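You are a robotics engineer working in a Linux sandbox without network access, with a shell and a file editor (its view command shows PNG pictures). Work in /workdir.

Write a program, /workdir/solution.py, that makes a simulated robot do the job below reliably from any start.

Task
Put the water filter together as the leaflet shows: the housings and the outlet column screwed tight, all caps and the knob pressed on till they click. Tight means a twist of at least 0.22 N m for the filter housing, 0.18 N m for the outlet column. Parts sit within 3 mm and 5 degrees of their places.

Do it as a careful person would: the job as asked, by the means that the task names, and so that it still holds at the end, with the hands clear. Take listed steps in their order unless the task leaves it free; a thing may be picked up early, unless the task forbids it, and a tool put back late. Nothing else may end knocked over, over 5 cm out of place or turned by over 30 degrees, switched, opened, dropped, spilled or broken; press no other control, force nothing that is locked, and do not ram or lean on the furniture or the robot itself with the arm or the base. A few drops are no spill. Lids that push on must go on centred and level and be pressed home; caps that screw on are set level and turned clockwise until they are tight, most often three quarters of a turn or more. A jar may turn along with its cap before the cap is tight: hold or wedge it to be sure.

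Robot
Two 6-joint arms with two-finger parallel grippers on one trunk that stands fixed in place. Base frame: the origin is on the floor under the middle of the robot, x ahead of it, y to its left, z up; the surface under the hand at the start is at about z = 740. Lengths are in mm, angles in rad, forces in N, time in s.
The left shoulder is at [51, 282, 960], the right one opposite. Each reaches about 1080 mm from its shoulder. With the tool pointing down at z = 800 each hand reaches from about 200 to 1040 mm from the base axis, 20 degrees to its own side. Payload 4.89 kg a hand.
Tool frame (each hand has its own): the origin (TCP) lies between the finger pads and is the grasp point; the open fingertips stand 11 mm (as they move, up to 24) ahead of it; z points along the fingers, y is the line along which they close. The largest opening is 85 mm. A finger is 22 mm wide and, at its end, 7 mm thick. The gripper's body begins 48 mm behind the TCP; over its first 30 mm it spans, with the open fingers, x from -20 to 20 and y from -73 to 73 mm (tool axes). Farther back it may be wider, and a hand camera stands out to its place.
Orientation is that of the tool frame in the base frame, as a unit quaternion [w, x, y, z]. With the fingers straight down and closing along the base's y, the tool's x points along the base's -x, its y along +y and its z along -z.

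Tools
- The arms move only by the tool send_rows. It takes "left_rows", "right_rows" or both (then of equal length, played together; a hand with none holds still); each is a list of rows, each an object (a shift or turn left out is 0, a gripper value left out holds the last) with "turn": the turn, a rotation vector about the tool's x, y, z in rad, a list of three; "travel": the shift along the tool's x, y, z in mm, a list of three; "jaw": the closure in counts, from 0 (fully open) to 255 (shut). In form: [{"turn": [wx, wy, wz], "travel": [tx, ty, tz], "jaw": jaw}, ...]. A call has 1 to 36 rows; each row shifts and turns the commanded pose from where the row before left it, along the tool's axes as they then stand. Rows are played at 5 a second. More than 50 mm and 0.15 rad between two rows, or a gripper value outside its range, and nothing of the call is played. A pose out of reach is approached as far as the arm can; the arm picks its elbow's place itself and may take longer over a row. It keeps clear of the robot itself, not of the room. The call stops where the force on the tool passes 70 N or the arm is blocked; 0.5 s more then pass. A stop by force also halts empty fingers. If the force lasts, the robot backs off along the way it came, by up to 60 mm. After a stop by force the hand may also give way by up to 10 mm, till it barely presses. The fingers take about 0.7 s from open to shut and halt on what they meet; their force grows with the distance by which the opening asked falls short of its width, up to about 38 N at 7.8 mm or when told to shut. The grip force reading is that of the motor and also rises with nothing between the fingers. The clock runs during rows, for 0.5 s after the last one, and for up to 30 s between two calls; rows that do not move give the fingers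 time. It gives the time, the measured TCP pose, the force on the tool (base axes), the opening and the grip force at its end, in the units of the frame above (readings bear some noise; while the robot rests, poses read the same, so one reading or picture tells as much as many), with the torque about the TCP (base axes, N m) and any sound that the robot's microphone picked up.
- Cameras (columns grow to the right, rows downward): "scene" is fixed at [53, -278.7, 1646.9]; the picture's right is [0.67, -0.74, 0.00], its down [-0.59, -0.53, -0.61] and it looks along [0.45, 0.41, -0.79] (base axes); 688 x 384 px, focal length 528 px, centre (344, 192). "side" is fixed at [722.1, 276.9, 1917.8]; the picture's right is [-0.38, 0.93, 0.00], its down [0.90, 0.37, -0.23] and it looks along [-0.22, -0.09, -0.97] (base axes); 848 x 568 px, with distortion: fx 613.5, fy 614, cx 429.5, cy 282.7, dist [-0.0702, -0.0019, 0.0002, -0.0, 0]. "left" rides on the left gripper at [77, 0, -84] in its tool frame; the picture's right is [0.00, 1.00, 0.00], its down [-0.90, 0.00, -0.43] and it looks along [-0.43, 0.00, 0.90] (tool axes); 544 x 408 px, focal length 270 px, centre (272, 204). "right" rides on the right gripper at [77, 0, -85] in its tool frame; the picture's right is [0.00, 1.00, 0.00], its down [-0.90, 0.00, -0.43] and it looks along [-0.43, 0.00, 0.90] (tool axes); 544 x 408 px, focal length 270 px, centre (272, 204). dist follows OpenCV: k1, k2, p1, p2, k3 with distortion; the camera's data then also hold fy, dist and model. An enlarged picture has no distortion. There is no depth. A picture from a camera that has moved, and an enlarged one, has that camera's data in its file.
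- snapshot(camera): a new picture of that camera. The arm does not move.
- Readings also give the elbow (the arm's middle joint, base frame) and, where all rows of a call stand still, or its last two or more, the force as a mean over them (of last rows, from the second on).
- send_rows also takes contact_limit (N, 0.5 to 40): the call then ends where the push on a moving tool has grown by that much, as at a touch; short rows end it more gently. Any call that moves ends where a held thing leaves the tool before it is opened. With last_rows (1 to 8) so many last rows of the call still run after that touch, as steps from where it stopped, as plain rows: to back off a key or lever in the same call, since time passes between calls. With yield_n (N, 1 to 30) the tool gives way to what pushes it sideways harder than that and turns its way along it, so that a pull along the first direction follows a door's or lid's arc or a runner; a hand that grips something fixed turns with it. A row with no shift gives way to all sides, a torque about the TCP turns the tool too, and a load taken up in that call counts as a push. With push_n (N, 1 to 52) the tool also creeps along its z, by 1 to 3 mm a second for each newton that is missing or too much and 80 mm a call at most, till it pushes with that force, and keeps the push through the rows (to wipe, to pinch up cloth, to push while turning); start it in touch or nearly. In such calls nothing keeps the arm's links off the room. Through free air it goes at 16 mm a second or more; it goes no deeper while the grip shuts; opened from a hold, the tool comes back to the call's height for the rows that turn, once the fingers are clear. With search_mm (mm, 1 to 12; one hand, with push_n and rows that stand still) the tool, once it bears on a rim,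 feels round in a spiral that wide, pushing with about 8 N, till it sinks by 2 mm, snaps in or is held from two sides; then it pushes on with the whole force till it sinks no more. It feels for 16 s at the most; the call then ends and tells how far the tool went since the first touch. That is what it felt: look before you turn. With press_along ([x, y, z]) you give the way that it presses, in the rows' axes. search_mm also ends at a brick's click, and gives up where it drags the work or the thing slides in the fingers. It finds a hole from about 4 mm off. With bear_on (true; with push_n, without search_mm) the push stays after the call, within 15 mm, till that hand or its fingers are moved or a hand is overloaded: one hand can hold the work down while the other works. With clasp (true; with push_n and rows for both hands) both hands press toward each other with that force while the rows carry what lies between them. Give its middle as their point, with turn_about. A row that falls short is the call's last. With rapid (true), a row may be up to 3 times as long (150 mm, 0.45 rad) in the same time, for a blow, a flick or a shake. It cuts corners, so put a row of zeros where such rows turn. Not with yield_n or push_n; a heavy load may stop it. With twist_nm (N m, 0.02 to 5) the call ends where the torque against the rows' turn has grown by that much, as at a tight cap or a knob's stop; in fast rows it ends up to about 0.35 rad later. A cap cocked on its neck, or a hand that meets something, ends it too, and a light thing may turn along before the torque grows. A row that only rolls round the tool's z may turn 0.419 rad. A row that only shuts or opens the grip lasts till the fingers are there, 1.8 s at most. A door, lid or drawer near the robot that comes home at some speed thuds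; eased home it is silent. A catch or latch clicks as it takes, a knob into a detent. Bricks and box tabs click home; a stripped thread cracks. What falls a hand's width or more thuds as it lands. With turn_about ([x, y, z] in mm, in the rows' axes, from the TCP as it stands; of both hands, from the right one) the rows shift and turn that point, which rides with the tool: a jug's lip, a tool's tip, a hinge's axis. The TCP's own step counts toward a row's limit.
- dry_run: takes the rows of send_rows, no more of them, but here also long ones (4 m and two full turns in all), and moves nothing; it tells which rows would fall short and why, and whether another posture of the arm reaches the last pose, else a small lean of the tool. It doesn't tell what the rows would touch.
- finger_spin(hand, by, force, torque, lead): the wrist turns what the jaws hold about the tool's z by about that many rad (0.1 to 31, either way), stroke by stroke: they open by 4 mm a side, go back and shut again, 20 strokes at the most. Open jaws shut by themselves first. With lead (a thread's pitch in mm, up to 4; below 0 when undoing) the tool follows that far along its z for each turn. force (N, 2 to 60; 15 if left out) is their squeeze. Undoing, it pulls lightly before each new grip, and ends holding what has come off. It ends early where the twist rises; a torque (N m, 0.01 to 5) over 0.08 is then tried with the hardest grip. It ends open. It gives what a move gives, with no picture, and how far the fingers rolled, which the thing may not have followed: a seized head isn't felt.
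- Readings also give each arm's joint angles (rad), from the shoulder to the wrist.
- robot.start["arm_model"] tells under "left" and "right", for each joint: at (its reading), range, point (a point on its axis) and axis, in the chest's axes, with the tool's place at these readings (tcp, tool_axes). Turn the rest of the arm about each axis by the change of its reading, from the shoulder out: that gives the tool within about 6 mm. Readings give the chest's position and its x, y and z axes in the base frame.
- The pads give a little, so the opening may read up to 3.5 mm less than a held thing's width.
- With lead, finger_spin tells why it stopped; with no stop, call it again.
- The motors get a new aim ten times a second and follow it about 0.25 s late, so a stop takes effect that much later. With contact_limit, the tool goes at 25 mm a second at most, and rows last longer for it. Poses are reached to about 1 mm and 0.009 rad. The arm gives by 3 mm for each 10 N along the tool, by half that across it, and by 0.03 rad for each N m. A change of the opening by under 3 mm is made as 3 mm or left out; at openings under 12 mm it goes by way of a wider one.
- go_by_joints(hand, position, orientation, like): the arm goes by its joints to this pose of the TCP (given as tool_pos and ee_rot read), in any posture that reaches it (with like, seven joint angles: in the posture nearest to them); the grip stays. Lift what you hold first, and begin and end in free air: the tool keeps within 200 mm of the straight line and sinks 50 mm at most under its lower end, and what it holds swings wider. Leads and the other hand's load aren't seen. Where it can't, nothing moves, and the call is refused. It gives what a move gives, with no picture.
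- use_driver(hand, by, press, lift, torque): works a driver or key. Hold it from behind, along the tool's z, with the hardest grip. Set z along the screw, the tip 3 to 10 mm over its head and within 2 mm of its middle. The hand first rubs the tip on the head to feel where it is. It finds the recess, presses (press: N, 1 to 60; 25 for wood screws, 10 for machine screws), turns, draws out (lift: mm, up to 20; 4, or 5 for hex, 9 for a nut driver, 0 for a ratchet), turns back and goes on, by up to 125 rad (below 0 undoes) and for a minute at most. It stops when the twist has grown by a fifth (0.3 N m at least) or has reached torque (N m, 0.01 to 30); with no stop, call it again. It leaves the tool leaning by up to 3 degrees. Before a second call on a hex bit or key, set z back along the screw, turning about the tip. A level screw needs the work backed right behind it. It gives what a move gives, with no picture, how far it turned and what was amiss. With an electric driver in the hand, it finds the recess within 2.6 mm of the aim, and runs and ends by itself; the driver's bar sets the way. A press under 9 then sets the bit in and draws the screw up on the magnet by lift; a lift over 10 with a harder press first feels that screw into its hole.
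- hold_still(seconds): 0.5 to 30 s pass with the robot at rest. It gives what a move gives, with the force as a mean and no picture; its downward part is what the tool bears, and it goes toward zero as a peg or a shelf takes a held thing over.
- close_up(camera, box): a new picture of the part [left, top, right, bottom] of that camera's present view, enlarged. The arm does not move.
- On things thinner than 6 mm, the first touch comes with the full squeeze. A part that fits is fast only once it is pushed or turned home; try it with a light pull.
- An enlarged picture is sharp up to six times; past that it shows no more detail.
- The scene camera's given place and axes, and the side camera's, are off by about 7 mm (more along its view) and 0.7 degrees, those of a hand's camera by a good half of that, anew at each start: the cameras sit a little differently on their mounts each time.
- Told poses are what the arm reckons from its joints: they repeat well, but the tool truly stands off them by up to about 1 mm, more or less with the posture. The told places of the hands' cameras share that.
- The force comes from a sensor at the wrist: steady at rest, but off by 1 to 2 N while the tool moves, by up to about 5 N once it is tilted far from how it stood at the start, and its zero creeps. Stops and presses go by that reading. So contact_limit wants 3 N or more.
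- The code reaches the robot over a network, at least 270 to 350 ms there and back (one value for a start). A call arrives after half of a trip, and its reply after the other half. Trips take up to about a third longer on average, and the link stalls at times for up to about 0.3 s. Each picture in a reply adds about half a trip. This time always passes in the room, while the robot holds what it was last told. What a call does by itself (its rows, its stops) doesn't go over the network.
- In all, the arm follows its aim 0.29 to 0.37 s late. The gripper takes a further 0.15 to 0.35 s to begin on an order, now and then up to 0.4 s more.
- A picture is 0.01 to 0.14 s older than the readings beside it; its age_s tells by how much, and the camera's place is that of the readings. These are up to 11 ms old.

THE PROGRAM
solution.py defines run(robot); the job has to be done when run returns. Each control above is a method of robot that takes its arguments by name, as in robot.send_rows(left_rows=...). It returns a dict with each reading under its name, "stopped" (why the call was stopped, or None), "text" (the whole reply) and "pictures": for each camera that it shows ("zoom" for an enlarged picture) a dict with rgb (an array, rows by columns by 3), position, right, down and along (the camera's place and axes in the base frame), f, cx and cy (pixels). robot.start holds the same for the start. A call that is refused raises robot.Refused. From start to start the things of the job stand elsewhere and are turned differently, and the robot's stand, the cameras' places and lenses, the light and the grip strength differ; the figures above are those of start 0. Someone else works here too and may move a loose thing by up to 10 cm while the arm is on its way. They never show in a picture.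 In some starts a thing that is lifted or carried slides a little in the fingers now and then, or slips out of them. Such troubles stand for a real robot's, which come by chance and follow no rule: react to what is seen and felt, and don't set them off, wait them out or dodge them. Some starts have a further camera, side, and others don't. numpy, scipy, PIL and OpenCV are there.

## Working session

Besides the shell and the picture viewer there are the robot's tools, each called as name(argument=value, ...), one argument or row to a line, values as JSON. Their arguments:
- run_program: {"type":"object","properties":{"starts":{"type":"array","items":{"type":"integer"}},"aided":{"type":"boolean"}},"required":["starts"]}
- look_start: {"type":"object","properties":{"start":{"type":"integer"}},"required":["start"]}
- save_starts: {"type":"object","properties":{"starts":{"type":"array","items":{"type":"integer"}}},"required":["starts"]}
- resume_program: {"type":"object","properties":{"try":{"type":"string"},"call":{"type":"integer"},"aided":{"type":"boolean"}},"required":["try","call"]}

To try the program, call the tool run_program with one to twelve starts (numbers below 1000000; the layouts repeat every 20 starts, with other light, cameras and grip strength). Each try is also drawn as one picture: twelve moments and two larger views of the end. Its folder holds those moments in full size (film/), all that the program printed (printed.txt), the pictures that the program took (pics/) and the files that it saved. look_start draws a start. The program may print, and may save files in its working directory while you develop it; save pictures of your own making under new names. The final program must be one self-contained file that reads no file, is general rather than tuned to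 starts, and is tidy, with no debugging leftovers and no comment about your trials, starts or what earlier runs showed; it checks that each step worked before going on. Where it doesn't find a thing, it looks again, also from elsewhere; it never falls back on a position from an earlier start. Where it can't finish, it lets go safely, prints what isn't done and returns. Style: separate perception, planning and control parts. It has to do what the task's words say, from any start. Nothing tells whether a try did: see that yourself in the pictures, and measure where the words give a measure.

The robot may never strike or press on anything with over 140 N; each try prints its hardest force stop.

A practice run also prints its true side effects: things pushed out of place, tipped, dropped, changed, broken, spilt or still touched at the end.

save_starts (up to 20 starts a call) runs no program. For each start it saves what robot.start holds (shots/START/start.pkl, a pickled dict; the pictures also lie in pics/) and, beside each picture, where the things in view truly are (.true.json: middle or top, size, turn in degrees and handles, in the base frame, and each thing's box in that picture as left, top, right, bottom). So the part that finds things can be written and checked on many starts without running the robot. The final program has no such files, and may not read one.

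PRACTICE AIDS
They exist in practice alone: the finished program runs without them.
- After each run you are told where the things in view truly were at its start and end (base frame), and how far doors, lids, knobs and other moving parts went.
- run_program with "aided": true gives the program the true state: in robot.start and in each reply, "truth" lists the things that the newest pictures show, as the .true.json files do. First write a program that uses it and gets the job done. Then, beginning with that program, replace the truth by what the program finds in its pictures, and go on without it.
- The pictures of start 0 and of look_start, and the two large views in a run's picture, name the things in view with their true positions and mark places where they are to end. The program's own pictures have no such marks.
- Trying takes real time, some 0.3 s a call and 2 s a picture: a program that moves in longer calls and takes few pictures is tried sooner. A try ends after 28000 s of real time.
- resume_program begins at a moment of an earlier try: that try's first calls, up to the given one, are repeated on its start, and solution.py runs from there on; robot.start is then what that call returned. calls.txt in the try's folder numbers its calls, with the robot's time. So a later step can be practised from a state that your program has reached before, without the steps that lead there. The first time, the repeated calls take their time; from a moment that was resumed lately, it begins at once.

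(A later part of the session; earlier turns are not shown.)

run_program(
  starts=[30,31,32,33,34,35,36,37,38,39],
  aided=false,
)

```text
start 30: the program ran to its end; ended at 1515 s after 557 calls; force stops 0; side effects: none; picture: runs/029_start30/film.png
truly, at the start (base frame, mm): filter base middle [526.0, 249.0, 764.0], turned -99.0 degrees; housing seal middle [365.0, 305.0, 758.0], turned -93.0 degrees; riser pipe middle [439.0, -27.0, 798.0], turned -93.0 degrees; sediment cartridge middle [641.0, 530.0, 776.0], turned 169.0 degrees; housing seal middle [361.0, 217.0, 758.0], turned -93.0 degrees; riser pipe middle [484.0, -29.0, 798.0], turned -93.0 degrees; carbon cartridge middle [309.0, 396.0, 776.0], turned -169.0 degrees; housing seal middle [356.0, 129.0, 758.0], turned -93.0 degrees; riser pipe middle [529.0, -31.0, 798.0], turned -93.0 degrees; resin cartridge middle [414.0, 693.0, 776.0], turned -72.0 degrees; outlet washer middle [353.0, 63.0, 758.0], turned -93.0 degrees; filter spout middle [477.0, -97.0, 760.0], turned -100.0 degrees; retainer cap middle [334.0, -31.0, 748.0], turned 96.0 degrees; filter housing middle [292.0, 565.0, 769.0], turned -86.0 degrees; retainer cap middle [725.0, -114.0, 748.0], turned -101.0 degrees; filter housing middle [469.0, 533.0, 769.0], turned -55.0 degrees
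truly, at the end (base frame, mm): filter base middle [526.0, 249.0, 764.0], turned -98.0 degrees; housing seal middle [541.0, 347.0, 774.0], turned -79.0 degrees; riser pipe middle [516.0, 177.0, 824.0], turned -78.0 degrees; sediment cartridge middle [541.0, 348.0, 825.0], turned 138.0 degrees; housing seal middle [528.0, 262.0, 774.0], turned -79.0 degrees; riser pipe middle [529.0, 262.0, 824.0], turned -62.0 degrees; carbon cartridge middle [528.0, 262.0, 825.0], turned 176.0 degrees; housing seal middle [515.0, 177.0, 774.0], turned -96.0 degrees; riser pipe middle [541.0, 347.0, 824.0], turned -62.0 degrees; resin cartridge middle [515.0, 177.0, 825.0], turned -162.0 degrees; outlet washer middle [505.0, 106.0, 774.0], turned 9.0 degrees; filter spout middle [467.0, 111.0, 912.0], turned -99.0 degrees; retainer cap middle [541.0, 347.0, 870.0], turned 141.0 degrees; filter housing middle [528.0, 262.0, 834.0], turned -5.0 degrees; retainer cap middle [516.0, 177.0, 870.0], turned -71.0 degrees; filter housing middle [541.0, 347.0, 834.0], turned -143.0 degrees
Trying again: the housing has slipped out.
The filter is put together.
calls 557 clock 1515.3 real 3215

start 31: the program ran to its end; ended at 1591 s after 600 calls; force stops 0; side effects: none; picture: runs/029_start31/film.png
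truly, at the start (base frame, mm): filter base middle [449.0, 197.0, 764.0], turned 91.0 degrees; housing seal middle [338.0, 272.0, 758.0], turned -97.0 degrees; riser pipe middle [462.0, -124.0, 798.0], turned -86.0 degrees; sediment cartridge middle [446.0, 451.0, 776.0], turned -148.0 degrees; housing seal middle [327.0, 185.0, 758.0], turned -97.0 degrees; riser pipe middle [507.0, -121.0, 798.0], turned -86.0 degrees; carbon cartridge middle [224.0, 190.0, 776.0], turned 7.0 degrees; housing seal middle [316.0, 97.0, 758.0], turned -97.0 degrees; riser pipe middle [552.0, -118.0, 798.0], turned -86.0 degrees; resin cartridge middle [542.0, 334.0, 776.0], turned 7.0 degrees; outlet washer middle [307.0, 31.0, 758.0], turned -97.0 degrees; filter spout middle [304.0, -126.0, 760.0], turned 31.0 degrees; retainer cap middle [333.0, -275.0, 748.0], turned -80.0 degrees; filter housing middle [284.0, 407.0, 769.0], turned -13.0 degrees; retainer cap middle [510.0, -235.0, 748.0], turned 159.0 degrees; filter housing middle [282.0, 549.0, 769.0], turned -138.0 degrees
truly, at the end (base frame, mm): filter base middle [450.0, 197.0, 764.0], turned 91.0 degrees; housing seal middle [450.0, 183.0, 774.0], turned -84.0 degrees; riser pipe middle [450.0, 96.0, 824.0], turned -71.0 degrees; sediment cartridge middle [450.0, 97.0, 825.0], turned 152.0 degrees; housing seal middle [450.0, 97.0, 774.0], turned -122.0 degrees; riser pipe middle [450.0, 183.0, 824.0], turned -58.0 degrees; carbon cartridge middle [450.0, 183.0, 825.0], turned 22.0 degrees; housing seal middle [449.0, 269.0, 774.0], turned -66.0 degrees; riser pipe middle [449.0, 269.0, 824.0], turned -54.0 degrees; resin cartridge middle [449.0, 270.0, 825.0], turned 8.0 degrees; outlet washer middle [448.0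, 342.0, 774.0], turned -77.0 degrees; filter spout middle [487.0, 342.0, 912.0], turned 90.0 degrees; retainer cap middle [449.0, 269.0, 870.0], turned 43.0 degrees; filter housing middle [450.0, 97.0, 834.0], turned -161.0 degrees; retainer cap middle [450.0, 96.0, 870.0], turned 174.0 degrees; filter housing middle [449.0, 269.0, 834.0], turned -106.0 degrees
Trying again: the fingers missed the seal.
Trying again: the housing is not where it was.
The filter is put together.
calls 600 clock 1590.5 real 3278

start 32: the program ran to its end; ended at 418 s after 223 calls; force stops 0; side effects: none; picture: runs/029_start32/film.png
truly, at the start (base frame, mm): filter base middle [595.0, 281.0, 764.0], turned -96.0 degrees; housing seal middle [403.0, 338.0, 758.0], turned -90.0 degrees; riser pipe middle [467.0, -96.0, 798.0], turned -53.0 degrees; sediment cartridge middle [327.0, 389.0, 776.0], turned -77.0 degrees; housing seal middle [403.0, 250.0, 758.0], turned -90.0 degrees; riser pipe middle [503.0, -69.0, 798.0], turned -53.0 degrees; carbon cartridge middle [327.0, 580.0, 776.0], turned -83.0 degrees; housing seal middle [403.0, 162.0, 758.0], turned -90.0 degrees; riser pipe middle [539.0, -42.0, 798.0], turned -53.0 degrees; resin cartridge middle [322.0, 469.0, 776.0], turned -147.0 degrees; outlet washer middle [403.0, 95.0, 758.0], turned -90.0 degrees; filter spout middle [390.0, -197.0, 760.0], turned -79.0 degrees; retainer cap middle [350.0, -17.0, 748.0], turned -145.0 degrees; filter housing middle [442.0, 664.0, 769.0], turned -153.0 degrees; retainer cap middle [659.0, -157.0, 748.0], turned -178.0 degrees; filter housing middle [574.0, 558.0, 769.0], turned -96.0 degrees
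truly, at the end (base frame, mm): filter base middle [596.0, 281.0, 764.0], turned -96.0 degrees; housing seal middle [607.0, 380.0, 779.0], turned -134.0 degrees; riser pipe middle [467.0, -96.0, 798.0], turned -53.0 degrees; sediment cartridge middle [327.0, 389.0, 776.0], turned -77.0 degrees; housing seal middle [607.0, 380.0, 784.0], turned -91.0 degrees; riser pipe middle [503.0, -69.0, 798.0], turned -53.0 degrees; carbon cartridge middle [327.0, 580.0, 776.0], turned -83.0 degrees; housing seal middle [607.0, 380.0, 774.0], turned -66.0 degrees; riser pipe middle [539.0, -42.0, 798.0], turned -53.0 degrees; resin cartridge middle [322.0, 469.0, 776.0], turned -147.0 degrees; outlet washer middle [403.0, 95.0, 758.0], turned -90.0 degrees; filter spout middle [390.0, -197.0, 760.0], turned -79.0 degrees; retainer cap middle [350.0, -17.0, 748.0], turned -145.0 degrees; filter housing middle [442.0, 664.0, 769.0], turned -153.0 degrees; retainer cap middle [659.0, -157.0, 748.0], turned -178.0 degrees; filter housing middle [574.0, 558.0, 769.0], turned -96.0 degrees
Trying again: the left arm did not get there: the way is barred.
Stopped: no grasp reaches the seal. Not fitted: seal, seal, seal, riser pipe, riser pipe, riser pipe, sediment cartridge, carbon cartridge, resin cartridge, retainer cap, retainer cap, retainer cap, housing, housing, housing, outlet washer, outlet column, spout, knob.
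calls 223 clock 417.8 real 660

start 33: the program ran to its end; ended at 1390 s after 542 calls; force stops 0; side effects: none; picture: runs/029_start33/film.png
truly, at the start (base frame, mm): filter base middle [462.0, 242.0, 764.0], turned -80.0 degrees; housing seal middle [309.0, 323.0, 758.0], turned -88.0 degrees; riser pipe middle [406.0, 9.0, 798.0], turned -99.0 degrees; sediment cartridge middle [214.0, 282.0, 776.0], turned 120.0 degrees; housing seal middle [312.0, 235.0, 758.0], turned -88.0 degrees; riser pipe middle [451.0, 2.0, 798.0], turned -99.0 degrees; carbon cartridge middle [231.0, 352.0, 776.0], turned 10.0 degrees; housing seal middle [314.0, 147.0, 758.0], turned -88.0 degrees; riser pipe middle [495.0, -5.0, 798.0], turned -99.0 degrees; resin cartridge middle [263.0, 466.0, 776.0], turned 78.0 degrees; outlet washer middle [316.0, 80.0, 758.0], turned -88.0 degrees; filter spout middle [366.0, -154.0, 760.0], turned -167.0 degrees; retainer cap middle [252.0, -64.0, 748.0], turned -137.0 degrees; filter housing middle [235.0, 575.0, 769.0], turned -22.0 degrees; retainer cap middle [310.0, -48.0, 748.0], turned -179.0 degrees; filter housing middle [381.0, 599.0, 769.0], turned -164.0 degrees
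truly, at the end (base frame, mm): filter base middle [461.0, 242.0, 764.0], turned -80.0 degrees; housing seal middle [473.0, 170.0, 774.0], turned -7.0 degrees; riser pipe middle [474.0, 170.0, 824.0], turned -83.0 degrees; sediment cartridge middle [444.0, 340.0, 825.0], turned 180.0 degrees; housing seal middle [458.0, 255.0, 774.0], turned -34.0 degrees; riser pipe middle [459.0, 255.0, 824.0], turned -72.0 degrees; carbon cartridge middle [458.0, 255.0, 825.0], turned 25.0 degrees; housing seal middle [444.0, 341.0, 774.0], turned -58.0 degrees; riser pipe middle [444.0, 340.0, 824.0], turned -55.0 degrees; resin cartridge middle [473.0, 170.0, 825.0], turned 32.0 degrees; outlet washer middle [486.0, 99.0, 774.0], turned 29.0 degrees; filter spout middle [448.0, 93.0, 912.0], turned -81.0 degrees; retainer cap middle [474.0, 170.0, 870.0], turned -91.0 degrees; filter housing middle [473.0, 171.0, 834.0], turned -130.0 degrees; retainer cap middle [459.0, 255.0, 870.0], turned -148.0 degrees; filter housing middle [459.0, 255.0, 834.0], turned -152.0 degrees
The filter is put together.
calls 542 clock 1389.5 real 2994

start 34: the program ran to its end; ended at 1504 s after 617 calls; force stops 0; side effects: none; picture: runs/029_start34/film.png
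truly, at the start (base frame, mm): filter base middle [436.0, 108.0, 764.0], turned -90.0 degrees; housing seal middle [303.0, 238.0, 758.0], turned -90.0 degrees; riser pipe middle [530.0, -106.0, 798.0], turned -69.0 degrees; sediment cartridge middle [452.0, 359.0, 776.0], turned -18.0 degrees; housing seal middle [303.0, 150.0, 758.0], turned -90.0 degrees; riser pipe middle [572.0, -90.0, 798.0], turned -69.0 degrees; carbon cartridge middle [446.0, 440.0, 776.0], turned -49.0 degrees; housing seal middle [303.0, 62.0, 758.0], turned -90.0 degrees; riser pipe middle [614.0, -74.0, 798.0], turned -69.0 degrees; resin cartridge middle [373.0, 391.0, 776.0], turned -82.0 degrees; outlet washer middle [303.0, -5.0, 758.0], turned -90.0 degrees; filter spout middle [286.0, -192.0, 760.0], turned -158.0 degrees; retainer cap middle [535.0, -246.0, 748.0], turned -50.0 degrees; filter housing middle [227.0, 421.0, 769.0], turned 45.0 degrees; retainer cap middle [284.0, -285.0, 748.0], turned 11.0 degrees; filter housing middle [263.0, 329.0, 769.0], turned 5.0 degrees
truly, at the end (base frame, mm): filter base middle [435.0, 109.0, 764.0], turned -90.0 degrees; housing seal middle [436.0, 37.0, 774.0], turned -44.0 degrees; riser pipe middle [435.0, 37.0, 824.0], turned -69.0 degrees; sediment cartridge middle [435.0, 208.0, 825.0], turned -57.0 degrees; housing seal middle [435.0, 123.0, 774.0], turned -89.0 degrees; riser pipe middle [435.0, 123.0, 824.0], turned -53.0 degrees; carbon cartridge middle [435.0, 122.0, 825.0], turned -93.0 degrees; housing seal middle [435.0, 208.0, 774.0], turned -57.0 degrees; riser pipe middle [435.0, 208.0, 824.0], turned -49.0 degrees; resin cartridge middle [435.0, 37.0, 825.0], turned -126.0 degrees; outlet washer middle [303.0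, -5.0, 758.0], turned -90.0 degrees; filter spout middle [286.0, -192.0, 760.0], turned -158.0 degrees; retainer cap middle [435.0, 208.0, 870.0], turned -17.0 degrees; filter housing middle [294.0, 395.0, 797.0], turned 84.0 degrees; retainer cap middle [435.0, 37.0, 870.0], turned -18.0 degrees; filter housing middle [435.0, 209.0, 834.0], turned -153.0 degrees
Trying again: the housing is not where it was.
Trying again: the housing has slipped out.
Trying again: the housing is not to be seen.
Trying again: the housing is not to be seen.
Stopped: the housing is not to be seen. Not fitted: housing, outlet washer, outlet column, spout, knob.
calls 617 clock 1503.8 real 2540

start 35: the program ran to its end; ended at 1491 s after 571 calls; force stops 0; side effects: none; picture: runs/029_start35/film.png
truly, at the start (base frame, mm): filter base middle [521.0, 164.0, 764.0], turned -89.0 degrees; housing seal middle [312.0, 260.0, 758.0], turned -91.0 degrees; riser pipe middle [459.0, -79.0, 798.0], turned -94.0 degrees; sediment cartridge middle [425.0, 402.0, 776.0], turned -20.0 degrees; housing seal middle [310.0, 172.0, 758.0], turned -91.0 degrees; riser pipe middle [504.0, -82.0, 798.0], turned -94.0 degrees; carbon cartridge middle [529.0, 583.0, 776.0], turned -34.0 degrees; housing seal middle [308.0, 84.0, 758.0], turned -91.0 degrees; riser pipe middle [548.0, -84.0, 798.0], turned -94.0 degrees; resin cartridge middle [695.0, 591.0, 776.0], turned 74.0 degrees; outlet washer middle [306.0, 17.0, 758.0], turned -91.0 degrees; filter spout middle [661.0, -235.0, 760.0], turned 69.0 degrees; retainer cap middle [388.0, -91.0, 748.0], turned -9.0 degrees; filter housing middle [542.0, 473.0, 769.0], turned -167.0 degrees; retainer cap middle [270.0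, -56.0, 748.0], turned -90.0 degrees; filter housing middle [314.0, 601.0, 769.0], turned -105.0 degrees
truly, at the end (base frame, mm): filter base middle [518.0, 164.0, 764.0], turned -89.0 degrees; housing seal middle [520.0, 93.0, 774.0], turned -28.0 degrees; riser pipe middle [518.0, 178.0, 824.0], turned -63.0 degrees; sediment cartridge middle [516.0, 265.0, 825.0], turned -21.0 degrees; housing seal middle [516.0, 264.0, 774.0], turned -81.0 degrees; riser pipe middle [520.0, 92.0, 824.0], turned -77.0 degrees; carbon cartridge middle [518.0, 178.0, 825.0], turned -3.0 degrees; housing seal middle [518.0, 178.0, 774.0], turned -76.0 degrees; riser pipe middle [516.0, 264.0, 824.0], turned -47.0 degrees; resin cartridge middle [520.0, 92.0, 825.0], turned 120.0 degrees; outlet washer middle [522.0, 19.0, 774.0], turned 25.0 degrees; filter spout middle [483.0, 19.0, 912.0], turned -90.0 degrees; retainer cap middle [516.0, 264.0, 870.0], turned 36.0 degrees; filter housing middle [516.0, 264.0, 834.0], turned -21.0 degrees; retainer cap middle [520.0, 92.0, 870.0], turned -59.0 degrees; filter housing middle [520.0, 93.0, 834.0], turned 157.0 degrees
Trying again: the sediment cartridge is not where it was.
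Trying again: the housing has slipped out.
Trying again: the housing has slipped out.
The filter is put together.
calls 571 clock 1490.6 real 3057

start 36: the program ran to its end; ended at 1455 s after 541 calls; force stops 0; side effects: none; picture: runs/029_start36/film.png
truly, at the start (base frame, mm): filter base middle [622.0, 203.0, 764.0], turned -101.0 degrees; housing seal middle [456.0, 312.0, 758.0], turned -89.0 degrees; riser pipe middle [599.0, -32.0, 798.0], turned -97.0 degrees; sediment cartridge middle [632.0, 668.0, 776.0], turned -176.0 degrees; housing seal middle [458.0, 224.0, 758.0], turned -89.0 degrees; riser pipe middle [643.0, -37.0, 798.0], turned -97.0 degrees; carbon cartridge middle [492.0, 633.0, 776.0], turned 117.0 degrees; housing seal middle [460.0, 136.0, 758.0], turned -89.0 degrees; riser pipe middle [688.0, -43.0, 798.0], turned -97.0 degrees; resin cartridge middle [361.0, 281.0, 776.0], turned 166.0 degrees; outlet washer middle [462.0, 69.0, 758.0], turned -89.0 degrees; filter spout middle [528.0, -144.0, 760.0], turned 17.0 degrees; retainer cap middle [474.0, -22.0, 748.0], turned -115.0 degrees; filter housing middle [493.0, 534.0, 769.0], turned 153.0 degrees; retainer cap middle [381.0, -86.0, 748.0], turned 30.0 degrees; filter housing middle [356.0, 510.0, 768.0], turned -24.0 degrees
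truly, at the end (base frame, mm): filter base middle [621.0, 203.0, 764.0], turned -101.0 degrees; housing seal middle [640.0, 302.0, 774.0], turned -88.0 degrees; riser pipe middle [640.0, 301.0, 824.0], turned -69.0 degrees; sediment cartridge middle [640.0, 301.0, 825.0], turned -115.0 degrees; housing seal middle [624.0, 217.0, 774.0], turned -88.0 degrees; riser pipe middle [624.0, 217.0, 824.0], turned -66.0 degrees; carbon cartridge middle [624.0, 217.0, 825.0], turned 73.0 degrees; housing seal middle [608.0, 133.0, 774.0], turned -88.0 degrees; riser pipe middle [608.0, 133.0, 824.0], turned -82.0 degrees; resin cartridge middle [608.0, 133.0, 825.0], turned 151.0 degrees; outlet washer middle [594.0, 61.0, 774.0], turned 30.0 degrees; filter spout middle [556.0, 68.0, 912.0], turned -101.0 degrees; retainer cap middle [624.0, 217.0, 870.0], turned -85.0 degrees; filter housing middle [624.0, 217.0, 834.0], turned -26.0 degrees; retainer cap middle [640.0, 301.0, 870.0], turned 74.0 degrees; filter housing middle [608.0, 132.0, 834.0], turned -157.0 degrees
Trying again: the outlet washer has slipped out.
The filter is put together.
calls 541 clock 1454.5 real 2954

start 37: the program ran to its end; ended at 1321 s after 546 calls; force stops 0; side effects: none; picture: runs/029_start37/film.png
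truly, at the start (base frame, mm): filter base middle [464.0, 168.0, 764.0], turned -87.0 degrees; housing seal middle [301.0, 257.0, 758.0], turned -88.0 degrees; riser pipe middle [402.0, -62.0, 798.0], turned -88.0 degrees; sediment cartridge middle [403.0, 430.0, 776.0], turned -135.0 degrees; housing seal middle [305.0, 169.0, 758.0], turned -88.0 degrees; riser pipe middle [447.0, -61.0, 798.0], turned -88.0 degrees; carbon cartridge middle [302.0, 496.0, 776.0], turned -113.0 degrees; housing seal middle [309.0, 81.0, 758.0], turned -88.0 degrees; riser pipe middle [492.0, -59.0, 798.0], turned -88.0 degrees; resin cartridge middle [482.0, 444.0, 776.0], turned 61.0 degrees; outlet washer middle [312.0, 14.0, 758.0], turned -88.0 degrees; filter spout middle [321.0, -106.0, 760.0], turned 20.0 degrees; retainer cap middle [521.0, -198.0, 748.0], turned -98.0 degrees; filter housing middle [373.0, 598.0, 769.0], turned 136.0 degrees; retainer cap middle [416.0, -211.0, 748.0], turned -91.0 degrees; filter housing middle [560.0, 602.0, 769.0], turned -162.0 degrees
truly, at the end (base frame, mm): filter base middle [463.0, 168.0, 764.0], turned -87.0 degrees; housing seal middle [467.0, 97.0, 774.0], turned -8.0 degrees; riser pipe middle [458.0, 268.0, 824.0], turned -42.0 degrees; sediment cartridge middle [458.0, 268.0, 825.0], turned -165.0 degrees; housing seal middle [458.0, 268.0, 774.0], turned -73.0 degrees; riser pipe middle [468.0, 96.0, 824.0], turned -72.0 degrees; carbon cartridge middle [463.0, 182.0, 825.0], turned -174.0 degrees; housing seal middle [462.0, 182.0, 774.0], turned -72.0 degrees; riser pipe middle [463.0, 182.0, 824.0], turned -72.0 degrees; resin cartridge middle [468.0, 96.0, 825.0], turned 16.0 degrees; outlet washer middle [312.0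, 14.0, 758.0], turned -88.0 degrees; filter spout middle [321.0, -106.0, 760.0], turned 20.0 degrees; retainer cap middle [458.0, 268.0, 870.0], turned -48.0 degrees; filter housing middle [463.0, 182.0, 834.0], turned -132.0 degrees; retainer cap middle [463.0, 182.0, 870.0], turned -60.0 degrees; filter housing middle [559.0, 511.0, 797.0], turned 2.0 degrees
Trying again: the inlet cap is not where it was.
Trying again: the seal has slipped out.
Trying again: the housing is not where it was.
Trying again: the housing has slipped out.
Trying again: the housing is not to be seen.
Stopped: the housing is not to be seen. Not fitted: housing, outlet washer, outlet column, spout, knob.
calls 546 clock 1321.0 real 2347

start 38: the program ran to its end; ended at 1614 s after 606 calls; force stops 0; side effects: none; picture: runs/029_start38/film.png
truly, at the start (base frame, mm): filter base middle [597.0, 94.0, 764.0], turned -88.0 degrees; housing seal middle [442.0, 168.0, 758.0], turned -86.0 degrees; riser pipe middle [558.0, -135.0, 798.0], turned -90.0 degrees; sediment cartridge middle [528.0, 325.0, 776.0], turned -96.0 degrees; housing seal middle [447.0, 80.0, 758.0], turned -86.0 degrees; riser pipe middle [603.0, -135.0, 798.0], turned -90.0 degrees; carbon cartridge middle [600.0, 337.0, 776.0], turned -91.0 degrees; housing seal middle [452.0, -7.0, 758.0], turned -86.0 degrees; riser pipe middle [648.0, -135.0, 798.0], turned -90.0 degrees; resin cartridge middle [651.0, 596.0, 776.0], turned 133.0 degrees; outlet washer middle [457.0, -74.0, 758.0], turned -86.0 degrees; filter spout middle [597.0, -194.0, 760.0], turned -91.0 degrees; retainer cap middle [690.0, 109.0, 748.0], turned 1.0 degrees; filter housing middle [379.0, 444.0, 769.0],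 turned 152.0 degrees; retainer cap middle [370.0, 77.0, 748.0], turned -87.0 degrees; filter housing middle [490.0, 462.0, 769.0], turned 91.0 degrees
truly, at the end (base frame, mm): filter base middle [596.0, 94.0, 764.0], turned -87.0 degrees; housing seal middle [592.0, 193.0, 774.0], turned -69.0 degrees; riser pipe middle [600.0, 22.0, 824.0], turned -79.0 degrees; sediment cartridge middle [592.0, 193.0, 825.0], turned -118.0 degrees; housing seal middle [595.0, 108.0, 774.0], turned -69.0 degrees; riser pipe middle [596.0, 108.0, 824.0], turned -63.0 degrees; carbon cartridge middle [596.0, 108.0, 825.0], turned -105.0 degrees; housing seal middle [600.0, 22.0, 774.0], turned -86.0 degrees; riser pipe middle [592.0, 194.0, 824.0], turned -74.0 degrees; resin cartridge middle [600.0, 22.0, 825.0], turned 15.0 degrees; outlet washer middle [604.0, -51.0, 774.0], turned 30.0 degrees; filter spout middle [564.0, -53.0, 912.0], turned -88.0 degrees; retainer cap middle [600.0, 22.0, 870.0], turned 2.0 degrees; filter housing middle [600.0, 22.0, 834.0], turned -165.0 degrees; retainer cap middle [592.0, 194.0, 870.0], turned -73.0 degrees; filter housing middle [596.0, 108.0, 834.0], turned 166.0 degrees
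Trying again: the housing has slipped out.
Trying again: the housing has slipped out.
The filter is put together.
calls 606 clock 1613.8 real 3328

start 39: the program ran to its end; ended at 1378 s after 512 calls; force stops 0; side effects: none; picture: runs/029_start39/film.png
truly, at the start (base frame, mm): filter base middle [538.0, 196.0, 764.0], turned -85.0 degrees; housing seal middle [418.0, 313.0, 758.0], turned -91.0 degrees; riser pipe middle [497.0, -54.0, 798.0], turned -93.0 degrees; sediment cartridge middle [323.0, 320.0, 776.0], turned -153.0 degrees; housing seal middle [417.0, 225.0, 758.0], turned -91.0 degrees; riser pipe middle [542.0, -57.0, 798.0], turned -93.0 degrees; carbon cartridge middle [615.0, 653.0, 776.0], turned 134.0 degrees; housing seal middle [416.0, 137.0, 758.0], turned -91.0 degrees; riser pipe middle [587.0, -59.0, 798.0], turned -93.0 degrees; resin cartridge middle [462.0, 552.0, 776.0], turned 6.0 degrees; outlet washer middle [415.0, 70.0, 758.0], turned -91.0 degrees; filter spout middle [609.0, -163.0, 760.0], turned -7.0 degrees; retainer cap middle [416.0, -207.0, 748.0], turned 126.0 degrees; filter housing middle [357.0, 583.0, 769.0], turned 149.0 degrees; retainer cap middle [368.0, 1.0, 748.0], turned 72.0 degrees; filter housing middle [505.0, 471.0, 769.0], turned -178.0 degrees
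truly, at the end (base frame, mm): filter base middle [535.0, 197.0, 764.0], turned -85.0 degrees; housing seal middle [533.0, 212.0, 774.0], turned -106.0 degrees; riser pipe middle [542.0, 125.0, 824.0], turned -78.0 degrees; sediment cartridge middle [526.0, 296.0, 825.0], turned -166.0 degrees; housing seal middle [526.0, 296.0, 774.0], turned -90.0 degrees; riser pipe middle [534.0, 211.0, 824.0], turned -78.0 degrees; carbon cartridge middle [534.0, 211.0, 825.0], turned 165.0 degrees; housing seal middle [542.0, 126.0, 774.0], turned -15.0 degrees; riser pipe middle [526.0, 296.0, 824.0], turned -61.0 degrees; resin cartridge middle [542.0, 126.0, 825.0], turned -38.0 degrees; outlet washer middle [549.0, 53.0, 774.0], turned 24.0 degrees; filter spout middle [509.0, 50.0, 910.0], turned -87.0 degrees; retainer cap middle [542.0, 125.0, 870.0], turned -159.0 degrees; filter housing middle [542.0, 125.0, 834.0], turned -163.0 degrees; retainer cap middle [534.0, 211.0, 870.0], turned 118.0 degrees; filter housing middle [526.0, 296.0, 834.0], turned 178.0 degrees
Trying again: the left arm did not get there: the way is barred.
The filter is put together.
calls 512 clock 1378.3 real 2879
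```

```bash
cd /workdir && cut -c1-230 runs/029_start32/log.txt | tail -n +14
```

```text
c48 t77    find spout [431, -188, 750]/0:0.36 [488, -85, 750]/0:0.20
c48 t77 ==== STEP 0 inlet cap real 107 cpu 17 rss 432
c48 t77 inlet cap -160.0 left  [757. -34. 769.] -60/-0 40.0 -> [613. 439. 800.] 45/-0 cost 1.4 real 107
c48 t77 PRINT Trying again: the left arm did not get there: the way is barred.
c48 t77 inlet cap -160.0 left  [755. -36. 768.] 45/-11 40.0 -> [611. 438. 799.] 30/-11 cost 1.7 real 110
c50 t98    sight v001 [753.86 -40.14 740.73] d [-3.17 -6.02  0.15] dyaw -0.0 sup 0.79 scale 1.006
c50 t98    take False 39.9 0.0
c50 t98 inlet cap -160.0 left  [754. -40. 769.] 75/-0 40.0 -> [613. 439. 800.] 45/-0 cost 0.8 real 124
c52 t102    sight v002 [753.79 -40.33 740.85] d [-0.07 -0.19  0.11] dyaw -0.0 sup 0.85 scale 1.005
c56 t110    take True 19.9 28.8
c58 t116    held  v003 d [-0.37 -0.77 -0.6 ] turn [ 0.08 -0.19  0.  ] sup 0.68 scale 1.002
c59 t116    guide v004 d [-0.4   0.33  0.32] alone [0. 0. 0.] sup 0.77 scale 1.007
c65 t126    insert True foot 34.2 rest 36.0
c66 t130       send_rows {'push_n': 36.0} {'heard': 'snap'} [612.1, 439.1, 797.0] F [-7.3, 0.8, 35.9] open 19.6
c70 t139       send_rows {'contact_limit': 5.0} {'stopped': 'touch'} [613.1, 438.7, 815.1] F [0.7, 0.1, 0.5] open 0.0
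c71 t140    press 1.0 0.0 snap
c71 t140 ==== STEP 1 seal real 186 cpu 21 rss 432
c71 t140 seal -100.0 left  [410. 188. 782.] -15/0 20.4 -> [606. 406. 797.] 0/0 cost 0.4 real 186
c73 t143    sight v005 [402.58 161.45 756.84] d [-0.68 -1.33  0.01] dyaw 0.0 sup 0.94 scale 1.000
c76 t149       send_rows {'contact_limit': 5.0} {'stopped': 'touch'} [409.2, 186.6, 780.6] F [0.1, 0.2, -0.1] open 19.9
c79 t154    take True 6.3 28.2
c81 t156    held  v006 d [ 1.54 -0.42 -0.05] turn [ 1.09 -2.66  5.12] sup 0.81 scale 0.999
c82 t156    guide v007 d [ 0.34 -0.33  0.07] alone [0. 0. 0.] sup 0.52 scale 1.002
c90 t168       send_rows {'contact_limit': 7.0} {'stopped': 'touch'} [602.2, 405.1, 815.0] F [0.0, 0.1, 1.5] open 6.3
c90 t168    insert True foot 49.1 rest 47.5
c94 t173    seated v008 d [ 0.03 -0.25  9.5 ] turn [ -15.86  -14.44 -172.5 ] sup 0.63 scale 1.000
c96 t178       send_rows {'contact_limit': 5.0} {'stopped': 'touch'} [580.8, 353.3, 818.7] F [0.4, 0.0, 0.2] open 0.0
c97 t181       send_rows {'push_n': 14.0} {} [580.5, 351.9, 796.8] F [-3.2, -2.6, 4.8] open 0.0
c99 t184       send_rows {'contact_limit': 5.0} {'stopped': 'touch'} [580.1, 352.1, 796.8] F [-2.0, -3.2, 1.0] open 0.0
c100 t185    press -4.3 14.0 
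c106 t194    guesses seal [607, 381, 787]/13:0.61 [587, 188, 740]/86:0.08 [618, 286, 736]/93:0.03
c112 t212    inspect v009 3 [608, 380, 786]/16:0.67 rest [608, 380, 786]/16:0.67
c112 t212 seal -100.0 left  [397. 363. 781.] 15/0 20.4 -> [620. 402. 797.] -30/0 cost 0.6 real 294
c114 t220    sight v012 [402.79 337.24 756.16] d [-0.97 -0.75  0.13] dyaw 0.0 sup 0.91 scale 1.006
c117 t226       send_rows {'contact_limit': 5.0} {'stopped': 'touch'} [397.5, 362.3, 780.7] F [0.8, -0.1, 0.2] open 19.9
c124 t235    take True 6.3 28.2
c126 t238    held  v013 d [-0.37 -0.01 -0.41] turn [ 1.24 -3.61  2.22] sup 0.78 scale 1.002
c127 t238    guide v014 d [-0.11  0.62  0.25] alone [0. 0. 0.] sup 0.55 scale 1.005
c135 t250       send_rows {'contact_limit': 7.0} {'stopped': 'touch'} [620.0, 401.3, 815.0] F [0.7, -0.1, 0.5] open 6.6
c135 t250    insert True foot 49.8 rest 47.5
c139 t255    seated v015 d [-0.53  0.1   3.94] turn [   8.35  -23.95 -172.95] sup 0.75 scale 1.000
c143 t264       send_rows {'contact_limit': 5.0} {'stopped': 'touch'} [632.2, 353.5, 807.0] F [0.7, 0.5, 1.0] open 0.0
c144 t267       send_rows {'push_n': 14.0} {} [632.7, 353.3, 806.5] F [-1.1, -0.5, 14.2] open 0.0
c146 t270       send_rows {'contact_limit': 5.0} {'stopped': 'touch'} [632.0, 354.0, 807.0] F [0.7, 0.5, 0.9] open 0.0
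c147 t271    press 5.9 14.0 
c149 t272    seated v016 d [-0.23  1.83 10.66] turn [  30.44  -25.63 -169.88] sup 0.71 scale 1.004
c156 t285       send_rows {'contact_limit': 5.0} {'stopped': 'touch'} [635.8, 357.7, 807.0] F [0.6, -0.3, 0.5] open 0.0
c157 t288       send_rows {'push_n': 14.0} {} [636.1, 357.6, 806.6] F [-0.7, -1.8, 13.5] open 0.0
c159 t290       send_rows {'contact_limit': 5.0} {'stopped': 'touch'} [636.0, 357.8, 807.0] F [0.7, 0.4, 1.1] open 0.0
c160 t292    press 5.9 14.0 
c162 t294    seated v017 d [-0.08  1.58 10.51] turn [  30.06  -25.79 -169.88] sup 0.73 scale 1.003
c165 t301       send_rows {'contact_limit': 5.0} {'stopped': 'touch'} [635.7, 357.3, 806.6] F [0.3, 0.4, 1.1] open 0.0
c166 t304       send_rows {'push_n': 14.0} {} [636.0, 357.1, 806.2] F [-2.6, 0.0, 14.0] open 0.0
c168 t307       send_rows {'contact_limit': 5.0} {'stopped': 'touch'} [635.9, 357.2, 806.6] F [0.3, 0.2, 0.6] open 0.0
c169 t308    press 5.5 14.0 
c171 t310    seated v018 d [-0.33  1.05  9.27] turn [  34.11  -19.11 -170.74] sup 0.75 scale 1.002
c171 t310 seal -100.0 left  [404. 276. 781.] 0/0 20.4 -> [607. 406. 797.] 0/0 cost 1.5 real 477
c173 t317    sight v019 [403.06 249.47 756.06] d [-0.52 -0.48  0.14] dyaw 0.0 sup 0.91 scale 1.006
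c176 t323       send_rows {'contact_limit': 5.0} {'stopped': 'touch'} [403.7, 276.3, 780.8] F [0.5, 0.2, 0.7] open 19.9
c180 t329    take True 6.6 28.5
c182 t332    held  v020 d [ 0.92 -0.34 -0.2 ] turn [ 0.72 -1.52  2.98] sup 0.80 scale 1.000
c183 t332    guide v021 d [ 0.24 -0.14  0.24] alone [0. 0. 0.] sup 0.48 scale 1.005
c191 t344       send_rows {'contact_limit': 7.0} {'stopped': 'touch'} [607.6, 405.0, 814.6] F [0.8, 0.6, 0.1] open 6.3
c191 t344    insert True foot 49.5 rest 47.5
c195 t349    seated v022 d [-0.74 -0.04  6.4 ] turn [  19.92  -15.41 -172.46] sup 0.62 scale 1.001
c197 t356       send_rows {'contact_limit': 5.0} {'stopped': 'touch'} [626.8, 409.9, 811.6] F [0.4, 0.2, 1.1] open 0.0
c198 t359       send_rows {'push_n': 14.0} {} [627.2, 410.0, 811.1] F [-2.4, 0.4, 13.9] open 0.0
c200 t362       send_rows {'contact_limit': 5.0} {'stopped': 'touch'} [627.1, 409.8, 811.6] F [0.8, -0.3, 0.9] open 0.0
c201 t363    press 10.5 14.0 
c203 t365    seated v023 d [-1.16 -0.91  9.1 ] turn [  12.63   27.59 -170.06] sup 0.67 scale 1.003
c208 t375       send_rows {'contact_limit': 5.0} {'stopped': 'touch'} [620.1, 413.6, 811.8] F [1.0, -0.1, 1.0] open 0.0
c209 t378       send_rows {'push_n': 14.0} {} [620.4, 413.6, 811.3] F [-2.6, -0.4, 14.3] open 0.0
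c211 t380       send_rows {'contact_limit': 5.0} {'stopped': 'touch'} [620.4, 413.5, 811.8] F [0.7, -0.2, 1.1] open 0.0
c212 t382    press 10.7 14.0 
c214 t384    seated v024 d [-0.81 -1.04  9.58] turn [   7.09   30.3  -170.51] sup 0.69 scale 1.003
c216 t389       send_rows {'contact_limit': 5.0} {'stopped': 'touch'} [613.0, 415.5, 812.0] F [0.9, 0.0, 0.4] open 0.0
c217 t392       send_rows {'push_n': 14.0} {} [612.9, 415.6, 811.6] F [0.9, 0.9, 13.4] open 0.0
c219 t395       send_rows {'contact_limit': 5.0} {'stopped': 'touch'} [612.9, 415.4, 812.0] F [1.2, 0.0, 0.9] open 0.0
c220 t396    press 10.9 14.0 
c222 t398    seated v025 d [-0.84 -1.26  9.53] turn [   7.23   29.96 -170.54] sup 0.67 scale 1.003
c222 t398 PRINT Stopped: no grasp reaches the seal. Not fitted: seal, seal, seal, riser pipe, riser pipe, riser pipe, sediment cartridge, carbon cartridge, resin cartridge, retainer cap, retainer cap, retainer cap, housing, housin
```

```bash
cd /workdir && for s in 34 37; do echo "#### $s"; awk '/==== STEP 1[45]/{f=1} f' runs/029_start$s/log.txt | cut -c1-230 | tail -n 45; done
```

```text
#### 34
c392 t863 PRINT Trying again: the housing has slipped out.
c398 t870    guesses housing
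c415 t897    guesses housing [447, -332, 800]/45:0.06 [485, -389, 756]/74:0.05 [462, -665, 790]/109:0.00
c415 t897 housing -14.0 left STAGE [337. 543. 774.] 53/-0 77.0 -> [431. 395. 774.] -180/0 cost 2.1 real 1628
c418 t917    sight v063 [390.85 612.2  768.67] d [ 0.67 -0.23  0.16] dyaw 0.3 sup 0.45 scale 1.006
c422 t925    take True 56.6 29.2
c424 t930    held  v064 d [-0.5   0.2  -0.26] turn [-0.01  0.39  0.  ] sup 0.35 scale 1.001
c427 t936       send_rows {'contact_limit': 5.0} {'stopped': 'touch'} [431.8, 395.6, 776.0] F [-0.2, 0.5, 0.7] open 56.6
c435 t950    guesses housing
c452 t978    guesses housing [294, 395, 795]/1:0.27 [500, -376, 778]/118:0.06 [474, -682, 782]/108:0.00
c459 t1015    inspect v065 3 [295, 395, 796]/0:0.16 rest [295, 395, 797]/0:0.16
c459 t1015 housing -14.0 left STAGE [441. 396. 771.] 0/45 77.0 -> [399. 391. 836.] 75/-45 cost 0.3 real 1798
c461 t1024    sight v068 [344.61 399.03 767.14] d [0.16 3.48 0.25] dyaw -0.4 sup 0.53 scale 1.011
c465 t1032    take True 56.2 28.0
c467 t1038    held  v069 d [ 1.25  0.58 -0.79] turn [-0.1   0.28  0.  ] sup 0.56 scale 1.010
c470 t1044       send_rows {'contact_limit': 5.0} {'stopped': 'touch'} [398.8, 391.1, 836.0] F [-2.1, 0.1, -1.8] open 56.2
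c478 t1056    guesses housing
c495 t1086    guesses housing [453, -322, 816]/48:0.06 [417, -587, 784]/128:0.03 [516, -455, 784]/35:0.01
c495 t1086 housing -14.0 left  [399. 395. 848.] 15/0 77.0 -> [436. 122. 885.] -15/0 cost 0.4 real 1900
c498 t1101    sight v070 [399.54 394.21 740.33] d [ 0.27 -0.75  0.02] dyaw -0.0 sup 0.49 scale 1.001
c502 t1110    take True 56.2 28.6
c504 t1116    held  v071 d [ 0.14 -0.17  0.  ] turn [-0.09 -0.21  0.  ] sup 0.58 scale 1.005
c505 t1116    guide v072 d [-0.52  0.55  0.12] alone [0. 0. 0.] sup 0.55 scale 1.006
c509 t1127       send_rows {'contact_limit': 7.0} {'stopped': 'touch'} [435.6, 122.3, 891.0] F [1.0, -0.6, -2.9] open 56.2
c509 t1127    insert True foot 43.1 rest 43.4
c510 t1195       finger_spin {'hand': 'left', 'by': 20.215465770925622, 'force': 25, 'torque': 0.36, 'lead': 2.3} {'fingers rolled': '18.5', 'strokes': '7'} [435.1, 122.6, 885.9] F [-0.5, -0.1, -0.2] open 70.7
c511 t1218       finger_spin {'hand': 'left', 'by': 5.0, 'force': 25, 'torque': 0.36, 'lead': 2.3} {'stopped': 'the twist at the wrist rose to the torque asked for', 'fingers rolled': '0.314', 'strokes': '2'} [434.7, 122.8, 886.3]
c514 t1224       send_rows {'contact_limit': 5.0} {'stopped': 'touch'} [435.3, 122.4, 915.6] F [-0.1, 0.1, 0.6] open 0.0
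c515 t1226    press 0.5 0.0 
c515 t1226 ==== STEP 15 housing real 2190 cpu 116 rss 431
c521 t1233    guesses housing [295, 377, 800]/10:0.13
c527 t1251    inspect v073 3 [292, 395, 796]/5:0.10 rest [292, 395, 796]/5:0.10
c544 t1284    guesses housing [294, 391, 797]/3:0.28 [461, -365, 731]/170:0.03 [526, -434, 710]/142:0.02 [420, -618, 839]/44:0.02
c550 t1318       send_rows {} {'left hand out of reach, approached as far as the arm can': "row 32 (row 32: the arm would meet the robot's body; short by 3.0 mm and 0.14 rad)"} [271.9, 433.6, 992.3] F [0.7, 0.1, -0.1] open 85.1
c550 t1318    inspect v076 2 [293, 392, 796]/3:0.13 rest [293, 392, 796]/3:0.13
c550 t1318 PRINT Trying again: the housing is not to be seen.
c556 t1330    guesses housing [292, 392, 794]/59:0.04
c573 t1363    guesses housing [295, 394, 793]/3:0.31 [486, -390, 754]/73:0.05 [474, -333, 774]/127:0.02 [461, -679, 777]/108:0.00
c580 t1398    inspect v078 3 [294, 394, 796]/0:0.20 rest [294, 394, 797]/0:0.20
c580 t1398 PRINT Trying again: the housing is not to be seen.
c586 t1410    guesses housing [294, 374, 779]/133:0.18 [296, 422, 721]/133:0.00
c592 t1428    inspect v081 3 [295, 372, 780]/133:0.01 rest [295, 372, 780]/133:0.01
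c609 t1461    guesses housing [294, 419, 722]/132:0.15 [500, -377, 778]/118:0.05 [468, -681, 773]/110:0.00
c616 t1497    inspect v084 3 [290, 370, 760]/64:0.05 rest [290, 370, 760]/64:0.05
c616 t1497 PRINT Stopped: the housing is not to be seen. Not fitted: housing, outlet washer, outlet column, spout, knob.
#### 37
c395 t851 ==== STEP 14 housing real 1560 cpu 59 rss 429
c395 t851 housing -14.0 left STAGE [352. 620. 774.] 136/-0 77.0 -> [361. 430. 774.] 0/0 cost 0.8 real 1563
c397 t858    sight v064 [413.77 558.11 768.85] d [-1.79 -0.59  0.27] dyaw -0.0 sup 0.58 scale 1.009
c401 t867    take True 56.8 34.6
c403 t872    held  v065 d [-0.13 -0.29  0.72] turn [ 0.05 -0.59 -0.  ] sup 0.43 scale 1.001
c406 t878       send_rows {'contact_limit': 5.0} {'stopped': 'touch'} [359.7, 429.5, 775.1] F [-0.7, 0.3, -0.4] open 56.8
c408 t882 housing -14.0 left STAGE [368. 429. 772.] 0/45 77.0 -> [330. 426. 836.] 90/-45 cost 0.5 real 1605
c410 t884    sight v066 [271.87 424.59 768.12] d [ 0.27 -4.44  0.2 ] dyaw 1.0 sup 0.54 scale 1.009
c414 t893    take True 56.3 34.7
c416 t899    held  v067 d [ 1.64  1.61 -0.83] turn [-0.45  0.53  0.  ] sup 0.53 scale 1.007
c419 t905       send_rows {'contact_limit': 5.0} {'stopped': 'touch'} [331.6, 427.0, 837.0] F [-0.5, 3.7, 0.4] open 56.3
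c421 t909 housing -14.0 left  [330. 430. 848.] 30/-0 77.0 -> [463. 181. 885.] -15/-0 cost 0.3 real 1649
c423 t913    sight v068 [331.26 430.82 739.99] d [0.98 0.47 0.12] dyaw 0.0 sup 0.42 scale 1.006
c427 t922    take True 56.8 34.6
c429 t928    held  v069 d [-0.13 -0.35 -0.25] turn [-0.05 -0.05  0.  ] sup 0.53 scale 1.003
c430 t928    guide v070 d [-0.75  0.36  0.1 ] alone [0. 0. 0.] sup 0.54 scale 1.005
c434 t940       send_rows {'contact_limit': 7.0} {'stopped': 'touch'} [461.8, 182.1, 890.0] F [-0.2, 0.6, 0.8] open 56.8
c434 t940    insert True foot 43.1 rest 43.4
c435 t1007       finger_spin {'hand': 'left', 'by': 20.215465770925622, 'force': 25, 'torque': 0.36, 'lead': 2.3} {'fingers rolled': '18.326', 'strokes': '7'} [462.1, 182.1, 886.4] F [-0.3, 0.2, -0.2] open 71.3
c436 t1032       finger_spin {'hand': 'left', 'by': 5.0, 'force': 25, 'torque': 0.36, 'lead': 2.3} {'stopped': 'the twist at the wrist rose to the torque asked for', 'fingers rolled': '0.489', 'strokes': '2'} [462.3, 182.0, 886.4]
c439 t1039       send_rows {'contact_limit': 5.0} {'stopped': 'touch'} [462.8, 182.0, 915.2] F [-0.5, 0.0, 1.1] open 0.0
c440 t1040    press 0.1 0.0 
c440 t1040 ==== STEP 15 housing real 1994 cpu 67 rss 429
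c440 t1040 housing 72.0 left STAGE [525. 591. 773.] 18/-35 77.0 -> [510. 465. 834.] 0/55 cost 0.5 real 1994
c442 t1047    sight v071 [614.27 619.89 768.78] d [-0.1   0.47  0.41] dyaw 0.1 sup 0.30 scale 1.008
c442 t1047 PRINT Trying again: the housing is not where it was.
c448 t1056    guesses housing [565, 607, 760]/100:0.42
c454 t1071    inspect v072 3 [560, 602, 769]/91:0.37 rest [560, 602, 768]/89:0.37
c471 t1103    guesses housing [564, 605, 766]/103:0.37 [487, -345, 751]/74:0.06 [455, -616, 792]/51:0.04
c478 t1133    inspect v075 3 [560, 602, 769]/90:0.37 rest [560, 602, 768]/89:0.37
c478 t1133 housing 72.0 left STAGE [525. 591. 773.] 18/-35 77.0 -> [510. 465. 834.] 0/55 cost 0.5 real 2115
c480 t1141    sight v078 [615.01 620.28 768.73] d [0.81 0.53 0.33] dyaw -0.3 sup 0.31 scale 1.007
c484 t1150    take True 56.8 34.1
c485 t1153       send_rows {} {'stopped': 'stopped in row 13 (left hand): the held thing left the tool; the commanded pose is now the measured one'} [510.4, 476.4, 877.4] F [0.2, 2.2, 0.0] open 3.5
c485 t1153 PRINT Trying again: the housing has slipped out.
c491 t1160    guesses housing [560, 512, 792]/18:0.09
c508 t1194    guesses housing [558, 511, 793]/13:0.09 [441, -305, 814]/30:0.07 [489, -346, 757]/80:0.05 [467, -609, 798]/31:0.03
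c508 t1194 PRINT Trying again: the housing is not to be seen.
c515 t1228    guesses housing [560, 510, 796]/1:0.23
c521 t1246    inspect v079 3 [559, 511, 797]/0:0.19 rest [559, 511, 797]/0:0.19
c538 t1277    guesses housing [560, 511, 795]/1:0.27 [470, -314, 778]/46:0.02 [471, -655, 749]/110:0.00
c545 t1312    inspect v082 3 [559, 511, 796]/0:0.20 rest [559, 511, 797]/0:0.20
c545 t1312 PRINT Stopped: the housing is not to be seen. Not fitted: housing, outlet washer, outlet column, spout, knob.
```

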